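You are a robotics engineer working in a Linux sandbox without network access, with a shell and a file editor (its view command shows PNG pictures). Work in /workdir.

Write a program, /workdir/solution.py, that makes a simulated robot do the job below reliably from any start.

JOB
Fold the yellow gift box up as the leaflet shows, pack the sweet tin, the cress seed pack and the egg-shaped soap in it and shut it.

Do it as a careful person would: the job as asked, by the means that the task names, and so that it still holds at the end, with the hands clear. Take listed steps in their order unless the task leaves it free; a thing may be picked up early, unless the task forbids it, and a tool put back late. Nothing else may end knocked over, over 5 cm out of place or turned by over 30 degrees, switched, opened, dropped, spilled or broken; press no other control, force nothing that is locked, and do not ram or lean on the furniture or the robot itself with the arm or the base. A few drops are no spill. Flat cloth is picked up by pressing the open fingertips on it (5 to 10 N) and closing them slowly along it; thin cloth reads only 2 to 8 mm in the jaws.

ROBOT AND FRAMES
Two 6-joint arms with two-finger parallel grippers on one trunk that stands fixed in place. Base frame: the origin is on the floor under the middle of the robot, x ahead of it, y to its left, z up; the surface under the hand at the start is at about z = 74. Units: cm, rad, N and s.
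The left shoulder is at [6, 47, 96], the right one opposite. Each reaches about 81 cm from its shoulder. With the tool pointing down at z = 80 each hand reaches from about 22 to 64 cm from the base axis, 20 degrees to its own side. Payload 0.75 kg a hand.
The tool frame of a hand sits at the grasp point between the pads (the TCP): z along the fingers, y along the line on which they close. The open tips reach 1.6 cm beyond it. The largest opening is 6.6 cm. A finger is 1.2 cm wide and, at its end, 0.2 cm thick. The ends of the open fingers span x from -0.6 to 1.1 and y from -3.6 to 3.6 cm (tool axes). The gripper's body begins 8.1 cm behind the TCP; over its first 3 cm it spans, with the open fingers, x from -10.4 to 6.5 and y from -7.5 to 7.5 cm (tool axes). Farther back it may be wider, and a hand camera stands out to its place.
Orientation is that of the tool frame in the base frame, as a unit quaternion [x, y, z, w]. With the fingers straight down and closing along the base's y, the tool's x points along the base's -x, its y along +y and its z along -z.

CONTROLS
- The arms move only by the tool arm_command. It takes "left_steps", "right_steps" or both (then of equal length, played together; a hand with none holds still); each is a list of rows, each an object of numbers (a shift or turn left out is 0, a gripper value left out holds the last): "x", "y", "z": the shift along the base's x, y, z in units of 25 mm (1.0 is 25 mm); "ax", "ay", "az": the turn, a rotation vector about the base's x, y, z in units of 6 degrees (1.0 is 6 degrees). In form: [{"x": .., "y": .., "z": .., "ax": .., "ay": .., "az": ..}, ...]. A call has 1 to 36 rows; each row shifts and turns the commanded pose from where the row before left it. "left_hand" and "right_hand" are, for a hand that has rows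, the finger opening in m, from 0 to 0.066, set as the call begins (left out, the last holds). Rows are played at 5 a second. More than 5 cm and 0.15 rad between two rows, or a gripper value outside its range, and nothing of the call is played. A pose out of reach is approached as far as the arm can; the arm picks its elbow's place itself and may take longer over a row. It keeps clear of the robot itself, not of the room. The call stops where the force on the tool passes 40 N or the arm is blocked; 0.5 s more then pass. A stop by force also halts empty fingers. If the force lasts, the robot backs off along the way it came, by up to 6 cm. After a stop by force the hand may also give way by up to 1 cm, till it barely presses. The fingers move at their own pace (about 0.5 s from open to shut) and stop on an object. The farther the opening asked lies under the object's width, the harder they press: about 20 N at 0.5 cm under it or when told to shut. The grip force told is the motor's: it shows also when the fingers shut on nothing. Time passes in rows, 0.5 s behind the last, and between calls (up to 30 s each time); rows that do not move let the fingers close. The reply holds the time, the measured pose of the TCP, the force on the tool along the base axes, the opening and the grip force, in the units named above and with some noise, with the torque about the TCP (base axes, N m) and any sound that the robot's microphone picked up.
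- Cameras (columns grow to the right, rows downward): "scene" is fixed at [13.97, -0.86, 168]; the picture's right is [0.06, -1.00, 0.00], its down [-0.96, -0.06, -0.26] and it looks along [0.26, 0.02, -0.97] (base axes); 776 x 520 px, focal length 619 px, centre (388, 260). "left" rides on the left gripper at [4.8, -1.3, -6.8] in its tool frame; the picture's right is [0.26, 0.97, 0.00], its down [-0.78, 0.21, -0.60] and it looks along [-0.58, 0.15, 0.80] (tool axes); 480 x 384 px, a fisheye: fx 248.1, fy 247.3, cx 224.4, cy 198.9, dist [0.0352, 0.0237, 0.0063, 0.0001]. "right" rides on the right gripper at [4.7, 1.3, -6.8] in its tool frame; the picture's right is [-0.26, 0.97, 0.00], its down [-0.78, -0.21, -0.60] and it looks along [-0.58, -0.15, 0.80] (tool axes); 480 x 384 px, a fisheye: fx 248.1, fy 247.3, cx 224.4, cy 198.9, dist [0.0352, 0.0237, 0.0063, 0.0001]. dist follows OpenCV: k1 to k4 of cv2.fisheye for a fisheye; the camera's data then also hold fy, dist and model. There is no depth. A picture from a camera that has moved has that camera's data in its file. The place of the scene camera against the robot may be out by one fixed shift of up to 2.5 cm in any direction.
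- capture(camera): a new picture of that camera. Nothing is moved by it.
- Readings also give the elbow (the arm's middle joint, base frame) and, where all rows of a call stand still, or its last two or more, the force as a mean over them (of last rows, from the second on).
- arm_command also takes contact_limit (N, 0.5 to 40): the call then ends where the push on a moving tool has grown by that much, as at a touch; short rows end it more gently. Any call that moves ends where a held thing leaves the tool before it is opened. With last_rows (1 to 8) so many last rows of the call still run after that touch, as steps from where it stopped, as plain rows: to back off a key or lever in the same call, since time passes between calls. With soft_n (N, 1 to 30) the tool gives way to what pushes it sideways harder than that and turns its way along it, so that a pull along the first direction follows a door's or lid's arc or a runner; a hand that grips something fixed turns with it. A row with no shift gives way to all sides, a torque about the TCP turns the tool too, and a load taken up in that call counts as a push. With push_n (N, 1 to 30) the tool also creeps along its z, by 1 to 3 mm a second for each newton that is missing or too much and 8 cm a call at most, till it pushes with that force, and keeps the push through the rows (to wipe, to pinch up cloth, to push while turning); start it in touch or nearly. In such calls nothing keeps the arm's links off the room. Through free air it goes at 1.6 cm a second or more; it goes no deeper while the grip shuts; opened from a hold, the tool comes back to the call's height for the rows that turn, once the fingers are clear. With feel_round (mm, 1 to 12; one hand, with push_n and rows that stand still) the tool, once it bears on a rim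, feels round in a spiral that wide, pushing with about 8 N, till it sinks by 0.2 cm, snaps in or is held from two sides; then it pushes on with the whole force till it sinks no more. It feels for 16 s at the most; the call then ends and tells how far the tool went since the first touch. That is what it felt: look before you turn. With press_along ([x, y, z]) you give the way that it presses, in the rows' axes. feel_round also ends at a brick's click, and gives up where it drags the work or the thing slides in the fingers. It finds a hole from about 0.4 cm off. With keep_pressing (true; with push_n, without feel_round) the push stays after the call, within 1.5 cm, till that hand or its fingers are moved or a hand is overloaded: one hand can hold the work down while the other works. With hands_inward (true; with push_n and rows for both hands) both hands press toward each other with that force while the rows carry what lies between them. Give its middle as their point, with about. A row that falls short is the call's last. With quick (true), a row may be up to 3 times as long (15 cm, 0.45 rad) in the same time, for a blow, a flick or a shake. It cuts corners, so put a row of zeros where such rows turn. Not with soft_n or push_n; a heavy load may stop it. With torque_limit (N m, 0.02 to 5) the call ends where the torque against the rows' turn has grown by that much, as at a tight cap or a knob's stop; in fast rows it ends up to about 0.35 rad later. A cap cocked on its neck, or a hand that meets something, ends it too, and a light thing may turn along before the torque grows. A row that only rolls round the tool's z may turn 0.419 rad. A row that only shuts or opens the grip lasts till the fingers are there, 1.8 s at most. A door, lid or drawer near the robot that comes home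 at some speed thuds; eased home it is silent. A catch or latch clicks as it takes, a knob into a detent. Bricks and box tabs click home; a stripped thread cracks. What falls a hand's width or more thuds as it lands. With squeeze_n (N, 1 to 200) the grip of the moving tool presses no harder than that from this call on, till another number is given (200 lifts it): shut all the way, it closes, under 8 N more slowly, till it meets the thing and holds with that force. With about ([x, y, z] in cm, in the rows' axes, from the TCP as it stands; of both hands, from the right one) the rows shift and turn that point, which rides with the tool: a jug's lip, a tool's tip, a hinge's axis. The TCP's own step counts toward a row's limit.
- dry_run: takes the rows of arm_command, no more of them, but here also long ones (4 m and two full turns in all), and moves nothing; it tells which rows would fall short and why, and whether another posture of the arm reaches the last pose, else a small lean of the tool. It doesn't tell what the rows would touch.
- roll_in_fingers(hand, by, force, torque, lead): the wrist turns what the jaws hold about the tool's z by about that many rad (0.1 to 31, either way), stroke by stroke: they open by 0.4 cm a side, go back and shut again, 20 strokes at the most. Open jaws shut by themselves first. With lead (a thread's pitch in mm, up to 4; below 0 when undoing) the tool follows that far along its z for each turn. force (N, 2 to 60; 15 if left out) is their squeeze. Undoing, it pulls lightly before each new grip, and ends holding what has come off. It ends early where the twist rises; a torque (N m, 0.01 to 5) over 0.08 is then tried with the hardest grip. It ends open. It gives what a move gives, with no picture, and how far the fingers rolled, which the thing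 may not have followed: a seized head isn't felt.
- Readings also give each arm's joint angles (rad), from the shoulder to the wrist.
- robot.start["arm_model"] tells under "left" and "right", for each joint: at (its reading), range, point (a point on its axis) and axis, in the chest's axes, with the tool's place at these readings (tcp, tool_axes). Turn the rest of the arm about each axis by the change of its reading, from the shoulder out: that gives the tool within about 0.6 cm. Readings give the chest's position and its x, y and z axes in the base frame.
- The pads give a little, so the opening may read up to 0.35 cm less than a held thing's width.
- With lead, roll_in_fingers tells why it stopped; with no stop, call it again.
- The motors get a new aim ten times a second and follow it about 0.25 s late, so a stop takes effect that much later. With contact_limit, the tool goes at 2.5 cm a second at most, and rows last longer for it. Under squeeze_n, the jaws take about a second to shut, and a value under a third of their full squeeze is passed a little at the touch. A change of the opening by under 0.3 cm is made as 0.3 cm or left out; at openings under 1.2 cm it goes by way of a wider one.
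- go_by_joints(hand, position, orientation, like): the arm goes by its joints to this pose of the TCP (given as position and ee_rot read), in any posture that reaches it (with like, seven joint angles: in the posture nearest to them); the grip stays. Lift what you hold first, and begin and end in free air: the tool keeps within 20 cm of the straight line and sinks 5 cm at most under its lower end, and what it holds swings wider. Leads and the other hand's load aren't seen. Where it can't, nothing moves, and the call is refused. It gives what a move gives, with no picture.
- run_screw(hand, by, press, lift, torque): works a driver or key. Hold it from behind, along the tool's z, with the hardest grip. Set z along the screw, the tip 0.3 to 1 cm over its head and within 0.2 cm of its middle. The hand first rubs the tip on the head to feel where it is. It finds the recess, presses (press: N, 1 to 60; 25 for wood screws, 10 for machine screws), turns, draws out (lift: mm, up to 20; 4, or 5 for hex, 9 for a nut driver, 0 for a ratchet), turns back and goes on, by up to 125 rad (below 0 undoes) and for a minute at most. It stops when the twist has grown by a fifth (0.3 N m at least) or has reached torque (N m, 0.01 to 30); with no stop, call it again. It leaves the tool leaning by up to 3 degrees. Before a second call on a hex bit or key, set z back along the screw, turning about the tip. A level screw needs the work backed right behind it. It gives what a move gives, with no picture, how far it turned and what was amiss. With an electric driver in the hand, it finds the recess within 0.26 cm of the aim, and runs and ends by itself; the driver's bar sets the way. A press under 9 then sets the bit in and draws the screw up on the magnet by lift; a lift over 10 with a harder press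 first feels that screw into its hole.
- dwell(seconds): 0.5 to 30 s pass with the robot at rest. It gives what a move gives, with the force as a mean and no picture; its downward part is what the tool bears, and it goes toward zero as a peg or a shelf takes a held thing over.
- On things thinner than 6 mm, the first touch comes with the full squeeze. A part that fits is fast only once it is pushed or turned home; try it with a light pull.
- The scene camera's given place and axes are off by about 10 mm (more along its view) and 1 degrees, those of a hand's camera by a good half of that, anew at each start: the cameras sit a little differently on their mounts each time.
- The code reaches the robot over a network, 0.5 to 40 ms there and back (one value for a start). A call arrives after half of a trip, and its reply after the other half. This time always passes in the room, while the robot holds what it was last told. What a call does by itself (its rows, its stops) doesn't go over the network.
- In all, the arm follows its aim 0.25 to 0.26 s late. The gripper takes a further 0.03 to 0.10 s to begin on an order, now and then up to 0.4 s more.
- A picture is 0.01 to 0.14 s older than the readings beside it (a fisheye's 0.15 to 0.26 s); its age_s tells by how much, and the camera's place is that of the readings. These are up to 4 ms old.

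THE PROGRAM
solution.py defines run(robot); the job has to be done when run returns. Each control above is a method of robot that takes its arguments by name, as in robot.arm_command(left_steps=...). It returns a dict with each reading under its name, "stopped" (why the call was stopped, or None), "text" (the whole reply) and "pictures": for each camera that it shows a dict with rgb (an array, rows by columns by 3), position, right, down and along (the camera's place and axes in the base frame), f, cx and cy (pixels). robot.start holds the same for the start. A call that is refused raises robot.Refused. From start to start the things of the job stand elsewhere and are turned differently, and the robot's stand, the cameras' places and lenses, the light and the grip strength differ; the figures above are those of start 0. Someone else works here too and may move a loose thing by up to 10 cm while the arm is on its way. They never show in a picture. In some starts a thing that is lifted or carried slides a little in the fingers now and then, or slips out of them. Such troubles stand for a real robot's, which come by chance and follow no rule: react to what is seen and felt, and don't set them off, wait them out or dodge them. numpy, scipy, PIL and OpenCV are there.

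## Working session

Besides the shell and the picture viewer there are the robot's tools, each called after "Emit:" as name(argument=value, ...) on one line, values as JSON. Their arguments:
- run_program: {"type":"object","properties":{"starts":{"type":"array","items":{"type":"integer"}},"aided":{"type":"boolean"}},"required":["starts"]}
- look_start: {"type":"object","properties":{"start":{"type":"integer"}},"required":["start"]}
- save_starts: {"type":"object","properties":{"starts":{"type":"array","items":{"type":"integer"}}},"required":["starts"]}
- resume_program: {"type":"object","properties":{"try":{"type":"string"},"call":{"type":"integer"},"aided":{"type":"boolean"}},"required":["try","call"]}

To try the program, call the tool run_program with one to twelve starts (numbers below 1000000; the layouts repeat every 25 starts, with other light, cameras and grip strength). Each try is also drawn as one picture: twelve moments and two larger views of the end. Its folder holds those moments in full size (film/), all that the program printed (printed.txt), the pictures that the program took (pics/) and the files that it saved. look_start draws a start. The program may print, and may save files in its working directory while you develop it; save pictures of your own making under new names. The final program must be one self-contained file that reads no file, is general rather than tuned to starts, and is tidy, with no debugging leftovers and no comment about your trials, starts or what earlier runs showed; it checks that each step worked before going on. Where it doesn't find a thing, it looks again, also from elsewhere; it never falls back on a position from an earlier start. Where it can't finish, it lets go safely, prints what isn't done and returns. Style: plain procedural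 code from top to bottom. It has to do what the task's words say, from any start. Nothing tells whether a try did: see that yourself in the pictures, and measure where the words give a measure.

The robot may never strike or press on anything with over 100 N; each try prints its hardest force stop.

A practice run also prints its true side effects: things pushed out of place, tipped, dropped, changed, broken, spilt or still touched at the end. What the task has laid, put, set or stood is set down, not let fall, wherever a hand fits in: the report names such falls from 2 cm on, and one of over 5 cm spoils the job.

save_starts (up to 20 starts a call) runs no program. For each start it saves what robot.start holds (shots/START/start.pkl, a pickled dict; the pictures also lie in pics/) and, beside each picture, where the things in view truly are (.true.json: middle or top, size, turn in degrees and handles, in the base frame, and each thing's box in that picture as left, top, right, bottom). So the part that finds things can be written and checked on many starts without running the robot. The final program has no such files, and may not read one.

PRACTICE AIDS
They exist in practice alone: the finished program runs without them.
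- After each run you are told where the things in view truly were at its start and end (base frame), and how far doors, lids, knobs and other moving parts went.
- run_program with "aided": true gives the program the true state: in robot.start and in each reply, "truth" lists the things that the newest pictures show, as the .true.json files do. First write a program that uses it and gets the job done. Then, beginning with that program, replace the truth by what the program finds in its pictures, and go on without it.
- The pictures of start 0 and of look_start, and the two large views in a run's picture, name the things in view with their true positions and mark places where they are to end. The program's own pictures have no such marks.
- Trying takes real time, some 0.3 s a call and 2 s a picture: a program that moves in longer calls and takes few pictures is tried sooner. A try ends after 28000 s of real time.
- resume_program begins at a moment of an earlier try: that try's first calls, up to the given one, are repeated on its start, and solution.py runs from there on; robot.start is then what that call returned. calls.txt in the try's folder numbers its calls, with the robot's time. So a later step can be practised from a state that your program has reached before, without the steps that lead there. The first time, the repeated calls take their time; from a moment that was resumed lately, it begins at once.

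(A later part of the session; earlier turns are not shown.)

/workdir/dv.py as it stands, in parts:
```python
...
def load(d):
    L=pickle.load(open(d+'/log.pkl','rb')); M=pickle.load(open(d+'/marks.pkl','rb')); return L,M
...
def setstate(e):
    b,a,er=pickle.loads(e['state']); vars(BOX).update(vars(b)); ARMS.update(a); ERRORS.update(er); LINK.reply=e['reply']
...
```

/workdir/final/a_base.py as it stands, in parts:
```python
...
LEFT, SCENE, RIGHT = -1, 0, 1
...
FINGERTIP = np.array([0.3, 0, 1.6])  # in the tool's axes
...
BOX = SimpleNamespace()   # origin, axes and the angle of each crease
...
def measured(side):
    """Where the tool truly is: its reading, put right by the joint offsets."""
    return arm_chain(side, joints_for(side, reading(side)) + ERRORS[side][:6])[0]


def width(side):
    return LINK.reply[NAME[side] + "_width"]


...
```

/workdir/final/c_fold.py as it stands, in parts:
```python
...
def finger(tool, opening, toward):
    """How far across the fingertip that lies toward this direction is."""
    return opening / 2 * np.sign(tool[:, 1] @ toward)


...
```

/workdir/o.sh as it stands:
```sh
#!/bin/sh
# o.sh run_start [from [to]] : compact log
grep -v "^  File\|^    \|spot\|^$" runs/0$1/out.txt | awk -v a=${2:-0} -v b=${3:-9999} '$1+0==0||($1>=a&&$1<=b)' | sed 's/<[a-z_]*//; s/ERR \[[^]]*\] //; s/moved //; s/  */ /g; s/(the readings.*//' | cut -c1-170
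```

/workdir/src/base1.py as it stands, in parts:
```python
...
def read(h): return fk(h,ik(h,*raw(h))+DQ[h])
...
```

```bash
cd /workdir && for s in 12 16 10 2 1 14 5 19; do echo "--- $s"; ./o.sh 52_start$s | awk '/mark pack_all/{f=1} f' ; done; cat dv.py
```

```text
--- 12
389 == mark pack_all t 689.0
392 fold_lid_flaps [628, 628] at [36.9 -2.5] -92 [ 0. -0. 0.1] tilt 0 
394 pinch fold_lid_flaps 0.07
396 fold_lid_flaps [491, 491] at [36.9 -2.5] -92 [ 0. -0. -0.1] tilt 0 
401 >> ['stopped in row 2 (right hand): the held thing left the tool; the commanded pose is now the measured one']
402 squeezed 1.2
407 fold_lid_flaps [477, 479] at [37.5 -2.4] -91 [0.6 0.1 0.7] tilt 0 F=89 tuck=81 
411 squeezed 0.34
415 hold_right_wall [518, 519] at [37.6 -2.2] -91 [ 0.1 0.2 -0.1] tilt 0 rlw=91 
417 pinch hold_right_wall 0.55
422 squeezed 0.0
426 fold_wing [520, 518] at [37.3 -1.8] -89 [-0.3 0.4 2.4] tilt 0 B=91 lid=10 
430 squeezed 0.0
434 fold_wing [569, 536] at [37.3 -1.7] -88 [0. 0.1 0.3] tilt 0 lid=13 
438 squeezed 0.0
442 fold_wing [588, 329] at [37.3 -1.7] -88 [-0.1 0. 0.1] tilt 0 
445 END widths 6.6 0.55
445 Traceback (most recent call last):
RuntimeError: the lid's left wing won't fold in
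--- 16
385 == mark pack_all t 725.2
388 fold_lid_flaps [301, 306] at [37.3 -1.5] -97 [-0.2 0. -0.3] tilt 0 
390 pinch fold_lid_flaps 0.09
392 fold_lid_flaps [365, 364] at [37.7 -2. ] -98 [ 0.3 -0.5 -1.5] tilt 0 
397 >> ['stopped in row 3 (right hand): the held thing left the tool; the commanded pose is now the measured one']
398 squeezed 1.17
403 fold_lid_flaps [310, 309] at [38.2 -1.6] -98 [0.5 0.3 0.6] tilt 0 tuck=81 
407 squeezed 0.3
411 hold_right_wall [355, 355] at [38.3 -1.3] -98 [ 0.1 0.4 -0.7] tilt 0 rlw=91 
413 pinch hold_right_wall 0.57
418 squeezed 0.0
422 fold_wing [424, 422] at [38. -0.6] -98 [-0.3 0.7 0.5] tilt 0 lid=13 
426 squeezed 0.0
430 fold_wing [447, 445] at [38. -0.5] -97 [0. 0.1 0.6] tilt 0 tuck=77 
434 squeezed 0.0
438 fold_wing [441, 448] at [38. -0.4] -97 [-0. 0. 0.2] tilt 0 lid=15 
441 END widths 6.6 0.54
441 Traceback (most recent call last):
RuntimeError: the lid's left wing won't fold in
--- 10
407 == mark pack_all t 752.3
410 fold_lid_flaps [467, 466] at [37.7 -2.1] -98 [ 0.1 -0.2 0.3] tilt 0 
412 pinch fold_lid_flaps 0.07
414 fold_lid_flaps [434, 437] at [37.7 -2.1] -98 [ 0. -0.1 -0.2] tilt 0 
419 >> ['stopped in row 2 (right hand): the held thing left the tool; the commanded pose is now the measured one']
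420 squeezed 1.27
425 fold_lid_flaps [465, 466] at [38.1 -2.3] -98 [ 0.4 -0.1 0.3] tilt 0 tuck=81 
429 squeezed 0.34
433 hold_right_wall [419, 419] at [38.2 -2. ] -98 [ 0.1 0.2 -0. ] tilt 0 rlw=92 
435 pinch hold_right_wall 0.55
440 squeezed 0.0
444 fold_wing [576, 572] at [38. -1.3] -96 [-0.2 0.7 1.8] tilt 0 lid=12 
448 squeezed 0.0
452 fold_wing [492, 484] at [37.9 -1.2] -96 [-0.2 0.2 -0.3] tilt 0 lid=14 
456 squeezed 0.0
460 fold_wing [497, 503] at [37.9 -1.1] -96 [-0. 0.1 0.2] tilt 0 
463 END widths 6.6 0.55
463 Traceback (most recent call last):
RuntimeError: the lid's left wing won't fold in
--- 2
495 == mark pack_all t 893.7
498 fold_lid_flaps [431, 428] at [37. -2.2] -97 [-0.2 0. 0. ] tilt 0 
500 pinch fold_lid_flaps 0.07
502 fold_lid_flaps [390, 385] at [37. -2.2] -97 [-0. -0. -0.1] tilt 0 
507 >> ['stopped in row 2 (right hand): the held thing left the tool; the commanded pose is now the measured one']
508 squeezed 1.29
513 fold_lid_flaps [424, 423] at [37.4 -2.2] -96 [0.4 0. 0.6] tilt 0 tuck=81 
517 squeezed 0.32
521 hold_right_wall [384, 382] at [37.6 -2. ] -96 [ 0.2 0.2 -0.3] tilt 0 rlw=90 
523 pinch hold_right_wall 0.55
528 squeezed 0.0
532 fold_wing [527, 526] at [37.5 -1.5] -96 [-0.1 0.5 0.8] tilt 0 lid=11 
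536 squeezed 0.0
540 fold_wing [424, 421] at [37.4 -1.5] -96 [-0.2 0.1 -0.9] tilt 0 lid=14 
544 squeezed 0.0
548 fold_wing [448, 445] at [37.4 -1.4] -96 [0. 0. 0.6] tilt 0 
551 END widths 6.6 0.55
551 Traceback (most recent call last):
RuntimeError: the lid's left wing won't fold in
--- 1
678 == mark pack_all t 1183.7
681 fold_lid_flaps [581, 581] at [38. -1.5] -98 [ 0. -0.1 0.3] tilt 0 
683 pinch fold_lid_flaps 0.09
685 fold_lid_flaps [456, 454] at [38. -1.6] -98 [-0. -0.1 -0.1] tilt 0 
690 squeezed 1.17
695 fold_lid_flaps [502, 503] at [38.4 -1.9] -97 [ 0.4 -0.4 1.1] tilt 0 tuck=81 
699 squeezed 0.34
703 hold_right_wall [487, 487] at [38.4 -1.8] -97 [ 0. 0.1 -0.2] tilt 0 rlw=90 
705 pinch hold_right_wall 0.54
710 squeezed 0.34
712 == mark fold_lid_flaps t 1252.2
714 bear slide_box 1 [ 8.53 -2.5 3.51] [ 8.4 -2.45 3.48]
717 slide_box [585, 584] at [37.9 7. ] -95 [-0.1 0. 0.2] tilt 0 
735 == mark shut_lid t 1288.0
739 END B=91 llw=90 lid=91 tuck=89 widths 6.6 6.6
--- 14
392 == mark pack_all t 679.7
395 fold_lid_flaps [371, 374] at [37.5 -2.2] -99 [-0.1 0. -0. ] tilt 0 
397 pinch fold_lid_flaps 0.08
399 fold_lid_flaps [361, 358] at [37.6 -2.2] -100 [ 0.1 0.1 -0.6] tilt 0 
404 squeezed 1.18
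409 fold_lid_flaps [256, 251] at [38.1 -2.3] -99 [ 0.6 -0.1 0.6] tilt 0 tuck=84 
413 squeezed 0.34
417 hold_right_wall [222, 241] at [38.3 -2.4] -101 [ 0.2 -0.1 -1.6] tilt 0 rlw=93 
419 pinch hold_right_wall 0.57
424 squeezed 0.34
426 == mark fold_lid_flaps t 753.2
428 bear slide_box 1 [ 8.35 -2.54 3.62] [ 8.24 -2.49 3.57]
431 slide_box [442, 442] at [38.1 7. ] -95 [ 0.1 -0. -0.4] tilt 0 
449 == mark shut_lid t 789.2
453 END llw=91 lid=91 tuck=89 widths 6.61 6.61
--- 5
476 == mark pack_all t 854.0
479 fold_lid_flaps [466, 468] at [37. -2.1] -95 [-0. -0. -0.] tilt 0 
481 pinch fold_lid_flaps 0.1
483 fold_lid_flaps [334, 338] at [37.1 -2.2] -95 [ 0. -0.1 0.1] tilt 0 
488 >> ['stopped in row 1 (right hand): the held thing left the tool; the commanded pose is now the measured one']
489 squeezed 1.2
494 fold_lid_flaps [389, 388] at [37.6 -2.2] -95 [ 0.5 -0.1 0.4] tilt 0 tuck=82 
498 squeezed 0.42
502 hold_right_wall [376, 376] at [37.6 -2.1] -95 [ 0. 0.2 -0.5] tilt 0 rlw=91 
504 pinch hold_right_wall 0.58
509 squeezed 0.38
511 == mark fold_lid_flaps t 925.2
513 bear slide_box 1 [ 8.3 -2.3 3.74] [ 8.15 -2.25 3.73]
516 slide_box [566, 564] at [38.5 7.4] -96 [ 0.5 0.4 -0.8] tilt 0 rwt=92 
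534 == mark shut_lid t 961.1
538 END B=91 llw=93 lid=91 tuck=89 widths 6.59 6.56
--- 19
390 == mark pack_all t 693.0
393 fold_lid_flaps [543, 542] at [37.4 -2.7] -98 [ 0. -0.1 0. ] tilt 0 
395 pinch fold_lid_flaps 0.1
397 fold_lid_flaps [500, 501] at [37.5 -2.8] -98 [ 0. -0.1 -0.2] tilt 0 
402 squeezed 1.22
407 fold_lid_flaps [517, 518] at [37.9 -2.9] -98 [ 0.4 -0.1 0.2] tilt 0 tuck=81 
411 squeezed 0.33
415 hold_right_wall [532, 534] at [37.9 -2.7] -99 [-0. 0.2 -0.3] tilt 0 rlw=91 
417 pinch hold_right_wall 0.56
422 squeezed 0.33
424 == mark fold_lid_flaps t 763.2
426 bear slide_box 1 [ 8.32 -2.74 3.52] [ 8.19 -2.69 3.46]
429 slide_box [560, 562] at [37.7 7.2] -95 [-0.3 0.2 0.1] tilt 0 rwt=96 
447 == mark shut_lid t 800.2
451 END B=91 llw=90 lid=90 tuck=89 widths 6.6 6.57
import pickle,glob,sys
from solution import *
def load(d):
    L=pickle.load(open(d+'/log.pkl','rb')); M=pickle.load(open(d+'/marks.pkl','rb')); return L,M
def setmark(M,name):
    n,b,a,e,LINK.reply,LINK.clicks,pl=pickle.loads(M[name][1]); vars(BOX).update(b); ARMS.update(a); ERRORS.update(e)
def setstate(e):
    b,a,er=pickle.loads(e['state']); vars(BOX).update(vars(b)); ARMS.update(a); ERRORS.update(er); LINK.reply=e['reply']
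def viewof(e):
    LINK.reply=e['reply']; p=dict(e['pic']); p['rgb']=cv2.imdecode(p['rgb'],1); v=make_view({'left':-1,'scene':0,'right':1}[e['cam']],p); v.e=e; return v
def draw(v,edges=None,match=None,k=1):
    im=cv2.resize(v.lens['rgb'],None,fx=k,fy=k,interpolation=cv2.INTER_CUBIC)
    edges=card_edges(BOX.origin,BOX.axes,BOX.folds) if edges is None else edges
    for P,c in ((project(v,camera_pose(v),edges[:,0]),(0,0,255)),(match.pixels if match else [],(255,0,0))):
        for p in P:
            x,y=np.round((p+.5)*k-.5).astype(int)
            if 0<=x<im.shape[1] and 0<=y<im.shape[0]: im[y,x]=c
    return im
def sheet(ims,cols,f='pics/a.png'):
    h=max(i.shape[0] for i in ims); w=max(i.shape[1] for i in ims); ims=[np.pad(i,((0,h-i.shape[0]),(0,w-i.shape[1]),(0,0))) for i in ims]; ims+=[ims[0]*0]*(-len(ims)%cols)
    cv2.imwrite(f,np.vstack([np.hstack(ims[i:i+cols]) for i in range(0,len(ims),cols)])[...,::-1])
def truepose(T):
    P=lambda n:np.array(T['yellow gift box '+n]['pivot']); b=T['yellow gift box']
    return f"z{b['centre'][2]-74:.1f} tilt{b['tilt']} F{P('front wall')[2]-74:.1f} B{P('back wall')[2]-74:.1f} L{P('left outer wall')[2]-74:.1f} R{P('right outer wall')[2]-74:.1f}"
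```

```bash
cd /workdir && ./o.sh 52_start1 0 680 | cut -c1-130
```

```text
52 == mark prepare t 145.9
100 == mark clear_table t 252.7
105 hold_blank [691, 691] at [ 29.5 -13.2] -67 [-0. -0. -0.1] tilt 0 
121 hold_blank [718, 718] at [28.3 -6.9] -87 [-0.2 -0.9 3.3] tilt 0 
126 hold_blank [388, 388] at [28.3 -7. ] -87 [ 0. -0.1 -0. ] tilt 0 
136 grip_back_ear [328, 328] at [28.3 -7.1] -87 [ 0. -0. 0.] tilt 0 
141 pinch grip_back_ear 0.0
152 grip_back_ear [369, 369] at [28.3 -7.1] -87 [ 0. -0. 0.] tilt 0 
157 pinch grip_back_ear 0.0
168 grip_back_ear [373, 372] at [28.3 -7.1] -87 [ 0. -0. 0.] tilt 0 
181 grip_back_ear [379, 379] at [28.4 -7.1] -86 [0.1 0.1 0.4] tilt 0 
186 pinch grip_back_ear 0.0
195 hold_blank [716, 715] at [28.4 -7. ] -86 [-0. 0. 0.1] tilt 0 
200 hold_blank [365, 365] at [28.4 -7.1] -86 [ 0. -0.1 -0. ] tilt 0 
210 grip_back_ear [402, 402] at [28.5 -7.1] -86 [0.1 0. 0.1] tilt 0 
215 pinch grip_back_ear 0.0
226 grip_back_ear [388, 388] at [28.5 -7.1] -86 [ 0. -0. 0.] tilt 0 
231 pinch grip_back_ear 0.0
242 grip_back_ear [366, 366] at [28.5 -7.1] -86 [ 0. -0. 0.] tilt 0 
247 pinch grip_back_ear 0.0
258 grip_back_ear [404, 404] at [28.5 -7.1] -86 [ 0. 0. -0.] tilt 0 
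263 pinch grip_back_ear 0.0
272 hold_blank [731, 731] at [28.5 -7.1] -86 [-0. 0. 0.1] tilt 0 
277 hold_blank [374, 374] at [28.5 -7.3] -86 [ 0. -0.3 -0. ] tilt 0 
287 grip_back_ear [387, 387] at [28.5 -7.3] -86 [ 0. -0. 0.] tilt 0 
292 pinch grip_back_ear 0.0
303 grip_back_ear [378, 377] at [28.6 -7.4] -86 [ 0. -0. 0.] tilt 0 
308 pinch grip_back_ear 0.0
319 grip_back_ear [412, 412] at [28.6 -7.4] -86 [ 0. -0. 0.] tilt 0 
324 pinch grip_back_ear 0.0
335 grip_back_ear [395, 394] at [28.6 -7.3] -86 [0. 0. 0.1] tilt 0 
340 pinch grip_back_ear 0.0
349 hold_blank [696, 696] at [28.5 -7.3] -86 [-0. 0.1 0.1] tilt 0 
354 hold_blank [360, 360] at [28.6 -7.5] -86 [ 0.1 -0.2 -0. ] tilt 0 
364 grip_back_ear [375, 374] at [28.6 -7.5] -86 [ 0. 0. -0.] tilt 0 
369 pinch grip_back_ear 0.0
380 grip_back_ear [393, 393] at [28.6 -7.5] -86 [ 0. -0. -0.] tilt 0 
385 pinch grip_back_ear 0.0
396 grip_back_ear [385, 385] at [28.6 -7.5] -86 [ 0. -0. 0.] tilt 0 
401 pinch grip_back_ear 0.0
412 grip_back_ear [365, 365] at [28.7 -7.5] -86 [0. 0. 0.] tilt 0 
417 pinch grip_back_ear 0.0
426 hold_blank [755, 755] at [28.6 -7.4] -85 [-0. 0.1 0.1] tilt 0 
431 hold_blank [403, 403] at [28.6 -7.5] -86 [ 0. -0. -0.1] tilt 0 
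441 grip_back_ear [364, 364] at [28.6 -7.4] -85 [0. 0.1 0.2] tilt 0 rbe=34 
446 pinch grip_back_ear 0.09
450 bear raise_back_wall 1 [9.69 5.24 2.59] [9.7 5.28 2.56]
452 pinch raise_back_wall 0.09
457 raise_back_wall [331, 332] at [28.8 -6.9] -85 [0.1 0.5 0.2] tilt 1 B=89 
457 == mark raise_back_wall t 840.7
459 bear slide_box 1 [-5.85 4.62 3.41] [-5.83 4.71 3.28]
462 slide_box [462, 462] at [38.6 0.7] -79 [-0.4 -0.3 -0.5] tilt 0 rbe=7 
466 pinch lift_front_wall 0.09
471 bear lift_front_wall 1 [-6.38 5.51 3.33] [-6.3 5.59 3.28]
474 lift_front_wall [423, 423] at [39. 1.] -79 [ 0.4 0.3 -0.3] tilt 0 F=48 seenF49
474 == mark lift_front_wall t 874.2
483 overfold -21.0 164
486 == mark crease_front_wall t 900.5
488 fold_right_side [457, 457] at [39.2 0.8] -78 [ 0.3 -0.2 1. ] tilt 0 F=97 lfe=-37 seenF88
492 squeezed 0.37
496 fold_ear [498, 497] at [39.3 0.8] -78 [0.1 0. 0.1] tilt 0 rbe=91 seenF88
500 squeezed 0.31
504 fold_ear [528, 529] at [39.6 1.2] -78 [ 0.3 0.4 -0.5] tilt 0 F=89 seenF87
507 bear slide_box 2 [-6.02 4.55 3.47] [-5.97 4.47 3.26]
510 slide_box [489, 489] at [37.3 -0.1] -85 [-0.7 -0.1 -0.1] tilt 0 seenF90
530 >> ['heard: click']
535 == mark fold_right_side t 969.9
537 hold_right_wall [489, 488] at [37.8 0.2] -85 [0.5 0.3 0.2] tilt 0 seenF90
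539 pinch hold_right_wall 0.54
544 fold_left_side [451, 451] at [37.9 0.5] -85 [0.1 0.3 0.3] tilt 0 rfe=90 riw=92 row=90 rwt=89 seenF90
546 bear slide_box 1 [ 8.53 -2.5 3.61] [ 8.46 -2.47 3.59]
549 slide_box [454, 453] at [38.1 0.9] -92 [ 0.1 -0.1 -0.1] tilt 0 seenF89
553 squeezed 0.37
557 fold_ear [475, 475] at [38.2 1.1] -92 [ 0.1 0.2 -0.1] tilt 0 lbe=91 seenF89
559 bear slide_box 1 [ 8.43 -2.82 3.61] [ 8.38 -2.86 3.56]
562 slide_box [477, 475] at [38.7 -0.8] -102 [-0.3 0.2 -0.1] tilt 0 seenF90
566 squeezed 0.31
570 fold_ear [547, 547] at [39. -1.] -103 [ 0.3 -0.2 -0.5] tilt 0 lfe=91 seenF88
572 bear slide_box 1 [ 8.28 -2.84 3.53] [ 8.32 -2.84 3.52]
575 slide_box [533, 533] at [37.6 -2.8] -94 [-0.4 0.2 1.4] tilt 0 seenF89
593 >> ['heard: click']
603 == mark fold_left_side t 1065.3
606 pack [633, 635] at [37.3 -3.1] -95 [-0.3 -0.2 -1.5] tilt 0 liw=88 low=90 lwt=91 riw=90 
614 pack [635, 634] at [37.3 -3.1] -95 [ 0. 0. -0.] tilt 0 
622 pack [649, 649] at [37.3 -3.1] -95 [-0. -0. -0.] tilt 0 
632 pack [428, 428] at [37.2 -3. ] -95 [-0. 0. -0.1] tilt 0 
640 pack [419, 416] at [37.3 -3. ] -95 [ 0. 0. -0.1] tilt 0 
648 pack [443, 441] at [37.7 -2.7] -96 [ 0.4 0.3 -0.3] tilt 0 
651 pack [437, 438] at [37.7 -2.7] -96 [-0. -0. 0.] tilt 0 
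662 pack [443, 442] at [37.7 -2.7] -96 [ 0. 0. -0.] tilt 0 
670 pack [426, 426] at [37.7 -2.7] -96 [ 0. -0. 0.] tilt 0 
678 pack [429, 429] at [38. -1.4] -98 [ 0.3 1.3 -2.3] tilt 0 
678 == mark pack_all t 1183.7
```

```bash
cd /workdir
for s in 12 16 10 2 14 5 19; do echo "--- $s"; ./o.sh 52_start$s | awk '/mark pack_all/{exit} {print}' | grep -v "bear\|slide_box\|fold_ear\|^[0-9]* pack" | cut -c1-110 | awk '{printf "%s | ", $0} END{print ""}' | sed 's/ at \[[^]]*\] -[0-9]* \[[^]]*\] tilt/ t/g; s/== mark//g'; done
```

```text
--- 12
50  prepare t 133.2 | 97  clear_table t 226.6 | 102 hold_blank [915, 915] t 0  | 112 hold_blank [779, 780] t 0  | 128 hold_blank [672, 671] t 0  | 133 hold_blank [388, 388] t 0  | 143 grip_back_ear [356, 356] t 0 rbe=3  | 156 grip_back_ear [336, 336] t 0 rbe=35  | 161 pinch grip_back_ear 0.07 | 167 pinch raise_back_wall 0.1 | 172 raise_back_wall [277, 275] t 1 B=89  | 172  raise_back_wall t 357.1 | 182 pinch lift_front_wall 0.07 | 190 lift_front_wall [413, 413] t 0 F=48 seenF48 | 190  lift_front_wall t 390.4 | 199 overfold -21.0 166 | 202  crease_front_wall t 416.5 | 204 fold_right_side [481, 480] t 0 F=97 lfe=-38 seenF88 | 208 squeezed 0.34 | 216 squeezed 0.29 | 246 >> ['heard: click'] | 250  fold_right_side t 484.7 | 252 hold_right_wall [474, 472] t 0 seenF90 | 254 pinch hold_right_wall 0.55 | 259 fold_left_side [436, 436] t 0 rfe=89 riw=86 row=90 rwt=94 seenF89 | 268 squeezed 0.36 | 281 squeezed 0.36 | 308 >> ['heard: click'] | 318  fold_left_side t 579.5 | 
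--- 16
52  prepare t 145.9 | 108  clear_table t 263.6 | 113 hold_blank [906, 906] t 0  | 129 hold_blank [612, 612] t 0  | 134 hold_blank [359, 359] t 0  | 144 grip_back_ear [352, 353] t 0 rbe=2  | 157 grip_back_ear [337, 337] t 0 rbe=33  | 162 pinch grip_back_ear 0.09 | 168 pinch raise_back_wall 0.09 | 173 raise_back_wall [172, 170] t 1 B=90  | 173  raise_back_wall t 381.5 | 183 pinch lift_front_wall 0.09 | 191 lift_front_wall [392, 392] t 0 F=48 seenF48 | 191  lift_front_wall t 415.3 | 199 overfold -18.0 159 | 202  crease_front_wall t 440.4 | 204 fold_right_side [468, 469] t 0 F=93 lfe=-20 seenF90 | 208 squeezed 0.36 | 216 squeezed 0.36 | 245 >> ['heard: click'] | 251  fold_right_side t 510.6 | 253 hold_right_wall [280, 279] t 0 seenF88 | 255 pinch hold_right_wall 0.57 | 260 fold_left_side [335, 333] t 1 rfe=90 riw=85 row=90 rwt=96 seenF88 | 269 squeezed 0.36 | 282 squeezed 0.33 | 313 >> ['heard: click'] | 319  fold_left_side t 606.8 | 
--- 10
51  prepare t 141.4 | 107  clear_table t 264.2 | 112 hold_blank [687, 687] t 0  | 128 hold_blank [882, 882] t 0  | 133 hold_blank [499, 499] t 0  | 143 grip_back_ear [492, 491] t 0  | 148 pinch grip_back_ear 0.0 | 159 grip_back_ear [512, 512] t 0  | 172 grip_back_ear [520, 520] t 0 rbe=31  | 177 pinch grip_back_ear 0.07 | 183 pinch raise_back_wall 0.1 | 188 raise_back_wall [331, 331] t 1 B=89  | 188  raise_back_wall t 407.7 | 198 pinch lift_front_wall 0.07 | 206 lift_front_wall [407, 406] t 0 F=48 seenF49 | 206  lift_front_wall t 442.2 | 214 overfold -18.0 162 | 217  crease_front_wall t 467.5 | 219 fold_right_side [506, 507] t 0 F=96 lfe=-32 seenF88 | 223 squeezed 0.36 | 231 squeezed 0.31 | 261 >> ['heard: click'] | 266  fold_right_side t 539.8 | 268 hold_right_wall [388, 404] t 0 rbe=89 seenF90 | 270 pinch hold_right_wall 0.55 |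 275 fold_left_side [456, 454] t 0 rfe=90 riw=89 row=90 rwt=91 seenF90 | 284 squeezed 0.36 | 297 squeezed 0.31 | 325 >> ['heard: click'] | 334  fold_left_side t 635.4 | 
--- 2
50  prepare t 129.3 | 106  clear_table t 259.2 | 111 hold_blank [1005, 1005] t 0  | 127 hold_blank [756, 757] t 0  | 132 hold_blank [403, 403] t 0  | 142 grip_back_ear [418, 418] t 0  | 155 grip_back_ear [422, 422] t 0  | 160 pinch grip_back_ear 0.0 | 171 grip_back_ear [414, 414] t 0  | 176 pinch grip_back_ear 0.0 | 187 grip_back_ear [412, 412] t 0  | 198 hold_blank [762, 762] t 0  | 203 hold_blank [410, 410] t 0  | 213 grip_back_ear [391, 391] t 0  | 226 grip_back_ear [410, 411] t 0  | 239 grip_back_ear [409, 408] t 0  | 252 grip_back_ear [411, 410] t 0 rbe=38  | 257 pinch grip_back_ear 0.07 | 263 pinch raise_back_wall 0.09 | 268 raise_back_wall [277, 276] t 1 B=89  | 268  raise_back_wall t 540.9 | 278 pinch lift_front_wall 0.07 | 286 lift_front_wall [419, 418] t 0 F=49 seenF49 | 286  lift_front_wall t 574.7 | 295 overfold -21.0 165 | 298  crease_front_wall t 601.2 | 300 fold_right_side [473, 467] t 0 F=98 lfe=-40 seenF88 | 304 squeezed 0.35 | 312 squeezed 0.28 | 343 >> ['heard: click'] | 347  fold_right_side t 671.3 | 349 hold_right_wall [322, 317] t 0 seenF90 | 351 pinch hold_right_wall 0.55 | 356 fold_left_side [423, 426] t 1 rfe=90 riw=89 row=90 rwt=92 seenF90 | 365 squeezed 0.37 | 378 squeezed 0.09 | 386 squeezed 0.35 | 417 >> ['heard: click'] | 423  fold_left_side t 779.8 | 
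--- 14
50  prepare t 136.4 | 100  clear_table t 229.5 | 105 hold_blank [850, 850] t 0  | 121 hold_blank [729, 729] t 0  | 126 hold_blank [402, 402] t 0  | 136 grip_back_ear [383, 383] t 0 rbe=4  | 141 pinch grip_back_ear 0.08 | 147 pinch raise_back_wall 0.08 | 152 raise_back_wall [170, 179] t 1 B=90  | 152  raise_back_wall t 321.0 | 162 pinch lift_front_wall 0.08 | 170 lift_front_wall [264, 265] t 0 F=49 seenF50 | 170  lift_front_wall t 354.9 | 178 overfold -18.0 160 | 181  crease_front_wall t 379.9 | 183 fold_right_side [321, 324] t 0 F=95 lfe=-27 seenF88 | 187 squeezed 0.34 | 195 squeezed 0.34 | 225 >> ['heard: click'] | 229  fold_right_side t 449.2 | 231 hold_right_wall [241, 242] t 0 seenF89 | 233 pinch hold_right_wall 0.53 | 238 fold_left_side [310, 311] t 1 rfe=90 riw=86 row=90 rwt=94 seenF88 | 247 squeezed 0.38 | 260 squeezed 0.38 | 290 >> ['heard: click'] | 297  fold_left_side t 544.6 | 
--- 5
49  prepare t 131.9 | 113  clear_table t 268.9 | 118 hold_blank [761, 761] t 0  | 134 hold_blank [620, 620] t 0  | 139 hold_blank [349, 349] t 0  | 149 grip_back_ear [353, 352] t 0  | 154 pinch grip_back_ear 0.0 | 165 grip_back_ear [333, 334] t 0  | 170 pinch grip_back_ear 0.0 | 181 grip_back_ear [349, 349] t 0  | 186 pinch grip_back_ear 0.0 | 197 grip_back_ear [350, 350] t 0  | 202 pinch grip_back_ear 0.0 | 211 hold_blank [647, 647] t 0  | 216 hold_blank [359, 359] t 0  | 226 grip_back_ear [333, 333] t 0  | 231 pinch grip_back_ear 0.0 | 242 grip_back_ear [328, 328] t 0 rbe=35  | 247 pinch grip_back_ear 0.1 | 253 pinch raise_back_wall 0.1 | 258 raise_back_wall [288, 287] t 1 B=89  | 258  raise_back_wall t 512.9 | 268 pinch lift_front_wall 0.1 | 276 lift_front_wall [357, 357] t 0 F=47 seenF48 | 276  lift_front_wall t 546.3 | 284 overfold -18.0 161 | 287  crease_front_wall t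 571.3 | 289 fold_right_side [464, 464] t 0 F=94 lfe=-26 seenF88 | 293 squeezed 0.38 | 301 squeezed 0.34 | 332 >> ['heard: click'] | 336  fold_right_side t 642.4 | 338 hold_right_wall [394, 390] t 0 seenF88 | 340 pinch hold_right_wall 0.56 | 345 fold_left_side [516, 515] t 0 rfe=89 riw=91 row=90 rwt=89 seenF91 | 354 squeezed 0.38 | 367 squeezed 0.37 | 395 >> ['heard: click'] | 404  fold_left_side t 736.8 | 
--- 19
48  prepare t 126.5 | 97  clear_table t 223.5 | 102 hold_blank [769, 769] t 0  | 112 hold_blank [747, 747] t 0  | 128 hold_blank [638, 638] t 0  | 133 hold_blank [434, 434] t 0  | 143 grip_back_ear [399, 399] t 0 rbe=2  | 156 grip_back_ear [385, 385] t 0 rbe=34  | 161 pinch grip_back_ear 0.1 | 167 pinch raise_back_wall 0.1 | 172 raise_back_wall [263, 264] t 1 B=89  | 172  raise_back_wall t 354.6 | 182 pinch lift_front_wall 0.1 | 190 lift_front_wall [424, 424] t 0 F=48 seenF48 | 190  lift_front_wall t 388.6 | 198 overfold -18.0 158 | 201  crease_front_wall t 413.8 | 203 fold_right_side [519, 519] t 0 F=92 lfe=-18 seenF89 | 207 squeezed 0.33 | 215 squeezed 0.36 | 246 >> ['heard: click'] | 250  fold_right_side t 484.3 | 252 hold_right_wall [519, 519] t 0 seenF90 | 254 pinch hold_right_wall 0.56 | 259 fold_left_side [438, 437] t 0 rfe=89 riw=87 row=90 rwt=93 seenF89 | 268 squeezed 0.4 | 281 squeezed 0.33 | 309 >> ['heard: click'] | 318  fold_left_side t 580.8 | 
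```

```bash
cd /workdir && cat final/x3.py; cat > t28.py <<'E'
from dv import *
for d in sys.argv[1:]:
    L,M=load('runs/0'+d); print('---',d)
    out=open(f'runs/0{d}/out.txt').read().split('\n')
    ns=[(int(l.split()[0]),l.split('tilt')[1][2:]) for l in out if l.split()[1:2] and l.split()[1].startswith('grip_back_ear')]
    byn={e['n']:e for e in L}
    for n,res in ns:
        row=''
        for k in range(n-7,n-3):
            e=byn[k]; setstate(e); p,t=measured(RIGHT); tb=BOX.axes.T@t
            f=(p+t@(FINGERTIP+finger(tb,width(RIGHT),X)*Y)-BOX.origin)@BOX.axes
            F=np.array(e['reply']['right_wrist_force'])@BOX.axes
            row+=f"| {f[0]:.2f} {f[1]:.1f} {f[2]:5.2f} o{width(RIGHT):.2f} F{F[0]:3.0f}{F[2]:4.0f} "
        e=byn[n-8]; setstate(e); p,t=measured(RIGHT); tb=BOX.axes.T@t
        f=(p+t@(FINGERTIP+finger(tb,width(RIGHT),X)*Y)-BOX.origin)@BOX.axes
        print(n,f"{f[0]:.2f} {f[2]:5.2f}",row,res)
E
python t28.py 52_start1 52_start2 52_start5 52_start10 52_start12 52_start16 52_start19 52_start14
```

```text
def outer_tip():
    tl=BOX.axes.T@measured(RIGHT)[1]; p=fingertips(RIGHT)+tl[:,1]*finger(tl,width(RIGHT),X); return f"u{p[0]-12.96:+.2f} v{p[1]:.1f} w{p[2]:.2f} f{LINK.reply['right_finger_force']:.0f}"
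def trial(k,tilt,N):
    tool=lean(RIGHT,tilt); P=lambda u,w,o:tip((u,7.2,w),tool,finger(tool,o,X)); T=[]
    travel(RIGHT,P(13.42,2.5,OPEN),P(13.42,1,OPEN),grip=OPEN,squeeze_n=200,load=0)
    move(RIGHT,P(13.42,-.2,OPEN),step=.4)
    move(RIGHT,grip=5)
    F=BOX.axes@[-N,0,0]
    move(RIGHT,P(12.85,-.05,5),load=F); T.append(outer_tip()); A=[]
    for w in (1.05,1.05):
        move(RIGHT,P(12.85-w*w/9,w,5),load=F,step=.4); look(RIGHT); A.append(angles()['rbe'])
        if len(A)==1: T.append(outer_tip())
        if A[-1]<3: break
        if len(A)==1: wait(4)
    say('T',tilt,N,*T,'|',outer_tip(),A)
    move(RIGHT,P(13.42,w,OPEN),P(14.5,2,OPEN),grip=OPEN,load=0)
def main():
    if not RESUME:
        for s in('prepare','clear_table'): globals()[s](); mark(s)
    if not RESUME or DEV.skip!='hold_blank': hold_blank(); mark('hold_blank')
    for k,v in enumerate(list(itertools.product((4,10,15,20,26),(7,11)))*2):
        trial(k,*v)
        if k%2==1: stand_by(RIGHT); locate(RIGHT)
--- 52_start1
136 13.64  0.08 | 12.99 7.5  0.07 o5.03 F  4  11 | 12.98 7.6  0.07 o5.12 F  9   3 | 10.16 6.7  2.44 o4.96 F  1  -6 | 9.34 6.7  3.60 o4.96 F  1  -5    
152 13.55  0.02 | 13.06 7.2  0.03 o5.07 F  6  13 | 13.00 7.4  0.05 o5.17 F  7   1 | 10.25 6.7  2.33 o5.00 F  1  -5 | 9.30 6.7  3.58 o5.00 F  1  -6    
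168 13.64  0.06 | 13.01 7.2  0.08 o5.03 F  7  13 | 12.98 7.3  0.05 o5.12 F 11   8 | 10.70 6.9  2.27 o5.00 F  1  -7 | 9.77 6.8  3.48 o5.00 F  0  -5    
181 13.45  0.06 | 13.00 7.3  0.05 o5.03 F  7  12 | 12.86 7.6  0.08 o5.19 F 10   3 | 9.41 6.3  2.49 o5.00 F  1  -6 | 8.60 6.3  3.67 o5.00 F  1  -6    
210 13.44  0.05 | 12.97 7.2  0.03 o5.03 F  6   8 | 12.94 7.4  0.05 o5.13 F  9   4 | 10.18 6.6  2.51 o5.00 F  1  -7 | 9.28 6.6  3.55 o5.00 F  0  -5    
226 13.57  0.03 | 13.05 7.1  0.04 o5.07 F  5  14 | 12.96 7.4  0.06 o5.13 F  9   2 | 10.05 6.7  2.47 o5.00 F  1  -5 | 9.29 6.7  3.56 o5.00 F  1  -5    
242 13.67  0.06 | 13.01 7.1  0.07 o5.03 F  5   9 | 12.98 7.2  0.08 o5.10 F 11   7 | 10.74 6.8  2.40 o5.00 F -0  -6 | 9.82 6.8  3.50 o5.00 F  1  -6    
258 13.40  0.05 | 12.98 7.5  0.06 o5.05 F  2  12 | 12.94 7.6  0.06 o5.19 F 12   4 | 9.32 6.4  2.57 o5.00 F  1  -7 | 8.57 6.4  3.76 o5.00 F -2  -6    
287 13.44  0.05 | 12.98 7.3  0.07 o5.03 F  5   9 | 12.96 7.4  0.05 o5.15 F  9   5 | 10.17 6.6  2.41 o5.00 F  1  -6 | 9.31 6.6  3.52 o5.00 F  1  -6    
303 13.69  0.03 | 13.36 7.0  0.03 o5.08 F 11  14 | 12.97 7.1  0.04 o5.15 F 11   3 | 10.03 6.7  2.41 o5.00 F  0  -6 | 9.24 6.8  3.61 o5.00 F  0  -6    
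319 13.51  0.05 | 12.99 7.3  0.06 o5.03 F  4  10 | 13.00 7.4  0.07 o5.12 F  6   6 | 10.77 6.8  2.41 o5.00 F  0  -7 | 9.82 6.8  3.59 o5.00 F  1  -6    
335 13.40  0.06 | 12.97 7.3  0.04 o5.03 F  5  11 | 12.90 7.3  0.06 o5.19 F 10   4 | 9.29 6.3  2.64 o5.00 F  0  -6 | 8.65 6.3  3.69 o5.00 F  1  -6    
364 13.35  0.05 | 12.98 7.3  0.06 o5.03 F  5  10 | 12.95 7.4  0.06 o5.15 F  8   2 | 10.09 6.6  2.55 o5.00 F  1  -6 | 9.31 6.6  3.68 o5.00 F  1  -4    
380 13.49  0.07 | 13.06 7.1  0.03 o5.07 F  5  14 | 12.97 7.3  0.05 o5.17 F  8   1 | 10.12 6.6  2.41 o5.00 F -1  -5 | 9.35 6.7  3.50 o5.00 F  1  -6    
396 13.57  0.04 | 12.98 7.3  0.07 o5.03 F  5  10 | 12.99 7.4  0.06 o5.12 F  6   7 | 10.66 6.8  2.41 o5.00 F  1  -6 | 9.78 6.8  3.48 o5.00 F  0  -6    
412 13.37  0.06 | 12.99 7.3  0.04 o5.03 F  4  13 | 12.96 7.5  0.06 o5.19 F 10   2 | 9.30 6.2  2.60 o5.00 F -0  -6 | 8.55 6.3  3.66 o5.00 F  1  -6    
441 13.33  0.06 | 12.84 7.2  0.07 o5.03 F  5  11 | 12.82 7.2  0.04 o5.12 F 10   5 | 10.35 6.7  2.43 o5.00 F  1  -7 | 9.43 6.7  3.46 o5.00 F  1  -6   rbe=34 
--- 52_start2
142 13.53  0.05 | 13.20 7.2  0.03 o5.13 F  6  16 | 12.78 7.2  0.06 o5.17 F 10   4 | 10.23 6.5  2.39 o5.04 F -0  -5 | 9.46 6.6  3.51 o5.04 F  1  -6    
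155 13.74  0.03 | 13.43 7.0  0.02 o5.11 F  8  16 | 12.80 7.4  0.05 o5.13 F  7   3 | 10.07 6.6  2.38 o4.99 F  0  -7 | 9.29 6.6  3.53 o4.99 F  1  -6    
171 13.53  0.07 | 12.84 7.3  0.07 o5.04 F  4   9 | 12.78 7.4  0.07 o5.13 F  5   8 | 10.75 6.8  2.28 o4.99 F  1  -6 | 9.87 6.8  3.32 o4.99 F  1  -7    
187 13.56  0.05 | 13.05 7.1  0.04 o5.08 F  4  15 | 12.75 7.4  0.09 o5.17 F 13   4 | 9.38 6.3  2.56 o4.99 F -0  -5 | 8.63 6.4  3.74 o4.99 F  1  -6    
213 13.55  0.06 | 12.83 7.3  0.05 o5.04 F  1  10 | 12.79 7.4  0.07 o5.13 F  7   4 | 10.21 6.5  2.29 o4.99 F -1  -6 | 9.44 6.6  3.45 o4.99 F  2  -7    
226 13.62  0.04 | 13.26 7.0  0.03 o5.08 F  9  16 | 12.78 7.3  0.08 o5.13 F  7   0 | 10.11 6.7  2.42 o4.99 F -0  -6 | 9.36 6.6  3.50 o4.99 F  0  -6    
239 13.47  0.08 | 12.95 7.1  0.07 o5.04 F  7  12 | 12.79 7.3  0.08 o5.11 F  3   7 | 10.82 6.8  2.39 o4.99 F  0  -6 | 9.89 6.8  3.37 o4.99 F  0  -6    
252 13.45  0.07 | 12.89 7.2  0.04 o5.06 F  2  11 | 12.76 7.2  0.08 o5.20 F 10   4 | 9.66 6.3  2.72 o5.01 F -1  -6 | 8.90 6.4  3.70 o5.01 F  1  -6   rbe=38 
--- 52_start5
149 13.42 -0.09 | 13.10 7.4 -0.08 o5.09 F  5   8 | 13.09 7.4 -0.07 o5.17 F  9   2 | 10.30 6.7  2.58 o4.99 F -0  -5 | 9.54 6.6  3.55 o4.99 F  2  -6    
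165 13.48 -0.10 | 13.08 7.3 -0.10 o5.06 F  5  11 | 13.07 7.4 -0.09 o5.22 F  8  -1 | 10.29 6.7  2.44 o4.99 F  1  -7 | 9.42 6.6  3.56 o4.99 F  3  -6    
181 13.60 -0.08 | 13.14 7.3 -0.08 o5.06 F  5   9 | 13.09 7.4 -0.07 o5.15 F  9   5 | 10.88 6.8  2.39 o4.99 F  1  -6 | 9.99 6.8  3.44 o4.99 F  1  -6    
197 13.57 -0.10 | 13.11 7.3 -0.11 o5.06 F  6  10 | 13.03 7.6 -0.06 o5.23 F 11   0 | 9.64 6.4  2.57 o4.99 F  1  -6 | 8.82 6.4  3.70 o4.99 F  1  -6    
226 13.39 -0.10 | 13.07 7.3 -0.09 o5.06 F  7   6 | 13.03 7.5 -0.08 o5.22 F  7   2 | 10.40 6.7  2.42 o4.99 F  1  -6 | 9.51 6.7  3.59 o4.99 F  2  -6    
242 13.33 -0.12 | 13.04 7.1 -0.11 o5.09 F  4  12 | 13.01 7.1 -0.10 o5.18 F  8   0 | 10.57 6.8  2.50 o5.01 F  2  -4 | 9.59 6.6  3.49 o5.01 F  1  -5   rbe=35 
--- 52_start10
143 13.62  0.07 | 13.08 7.3  0.07 o5.02 F  8  11 | 12.97 7.6  0.06 o5.09 F  8   5 | 10.22 6.7  2.42 o4.97 F  2  -6 | 9.37 6.7  3.50 o4.97 F  3  -6    
159 13.31  0.07 | 12.99 7.5  0.04 o5.04 F  3  10 | 12.87 7.6  0.06 o5.16 F  5  -0 | 10.21 6.7  2.36 o4.99 F  2  -6 | 9.38 6.5  3.49 o4.99 F  1  -5    
172 13.46  0.08 | 12.98 7.1  0.08 o5.04 F  4  12 | 12.98 7.1  0.07 o5.11 F  8  10 | 10.89 6.8  2.31 o5.02 F  2  -5 | 10.00 6.7  3.31 o5.02 F  2  -6   rbe=31 
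--- 52_start12
143 13.53  0.06 | 13.22 7.2  0.04 o5.09 F  8  15 | 12.87 7.3  0.02 o5.11 F 10   3 | 10.14 6.7  2.65 o4.99 F  0  -6 | 9.39 6.8  3.69 o4.99 F  1  -5   rbe=3 
156 13.45  0.03 | 13.41 7.2  0.01 o5.11 F  7  15 | 12.81 7.2  0.00 o5.14 F  5   0 | 10.42 6.9  2.57 o4.99 F  1  -4 | 9.40 6.8  3.56 o4.99 F  1  -6   rbe=35 
--- 52_start16
144 13.58  0.05 | 13.14 7.1  0.03 o5.01 F 12  14 | 12.81 7.5  0.04 o5.07 F  8   2 | 10.17 6.6  2.59 o4.92 F  1  -6 | 9.47 6.9  3.72 o4.92 F  3  -6   rbe=2 
157 13.58  0.03 | 13.52 7.0  0.01 o5.16 F  8  19 | 12.87 7.2  0.02 o5.16 F  9   4 | 10.79 7.1  2.56 o5.04 F  3  -4 | 9.68 6.8  3.48 o5.01 F  2  -6   rbe=33 
--- 52_start19
143 13.42  0.03 | 13.32 7.3  0.05 o5.12 F  7  17 | 13.02 7.5  0.02 o5.18 F  7   5 | 10.26 6.6  2.47 o4.95 F  0  -6 | 9.49 6.7  3.59 o4.95 F  1  -7   rbe=2 
156 13.40  0.02 | 13.38 7.2  0.03 o5.12 F 10  17 | 12.94 7.3  0.01 o5.18 F  5   2 | 10.59 7.0  2.50 o4.98 F  1  -5 | 9.56 6.7  3.42 o4.95 F  3  -6   rbe=34 
--- 52_start14
136 13.30  0.07 | 13.24 7.3  0.07 o5.05 F  8  17 | 12.97 7.4  0.08 o5.09 F 10   8 | 10.24 6.5  2.39 o4.98 F  0  -4 | 9.44 6.6  3.50 o4.98 F  1  -6   rbe=4 
```

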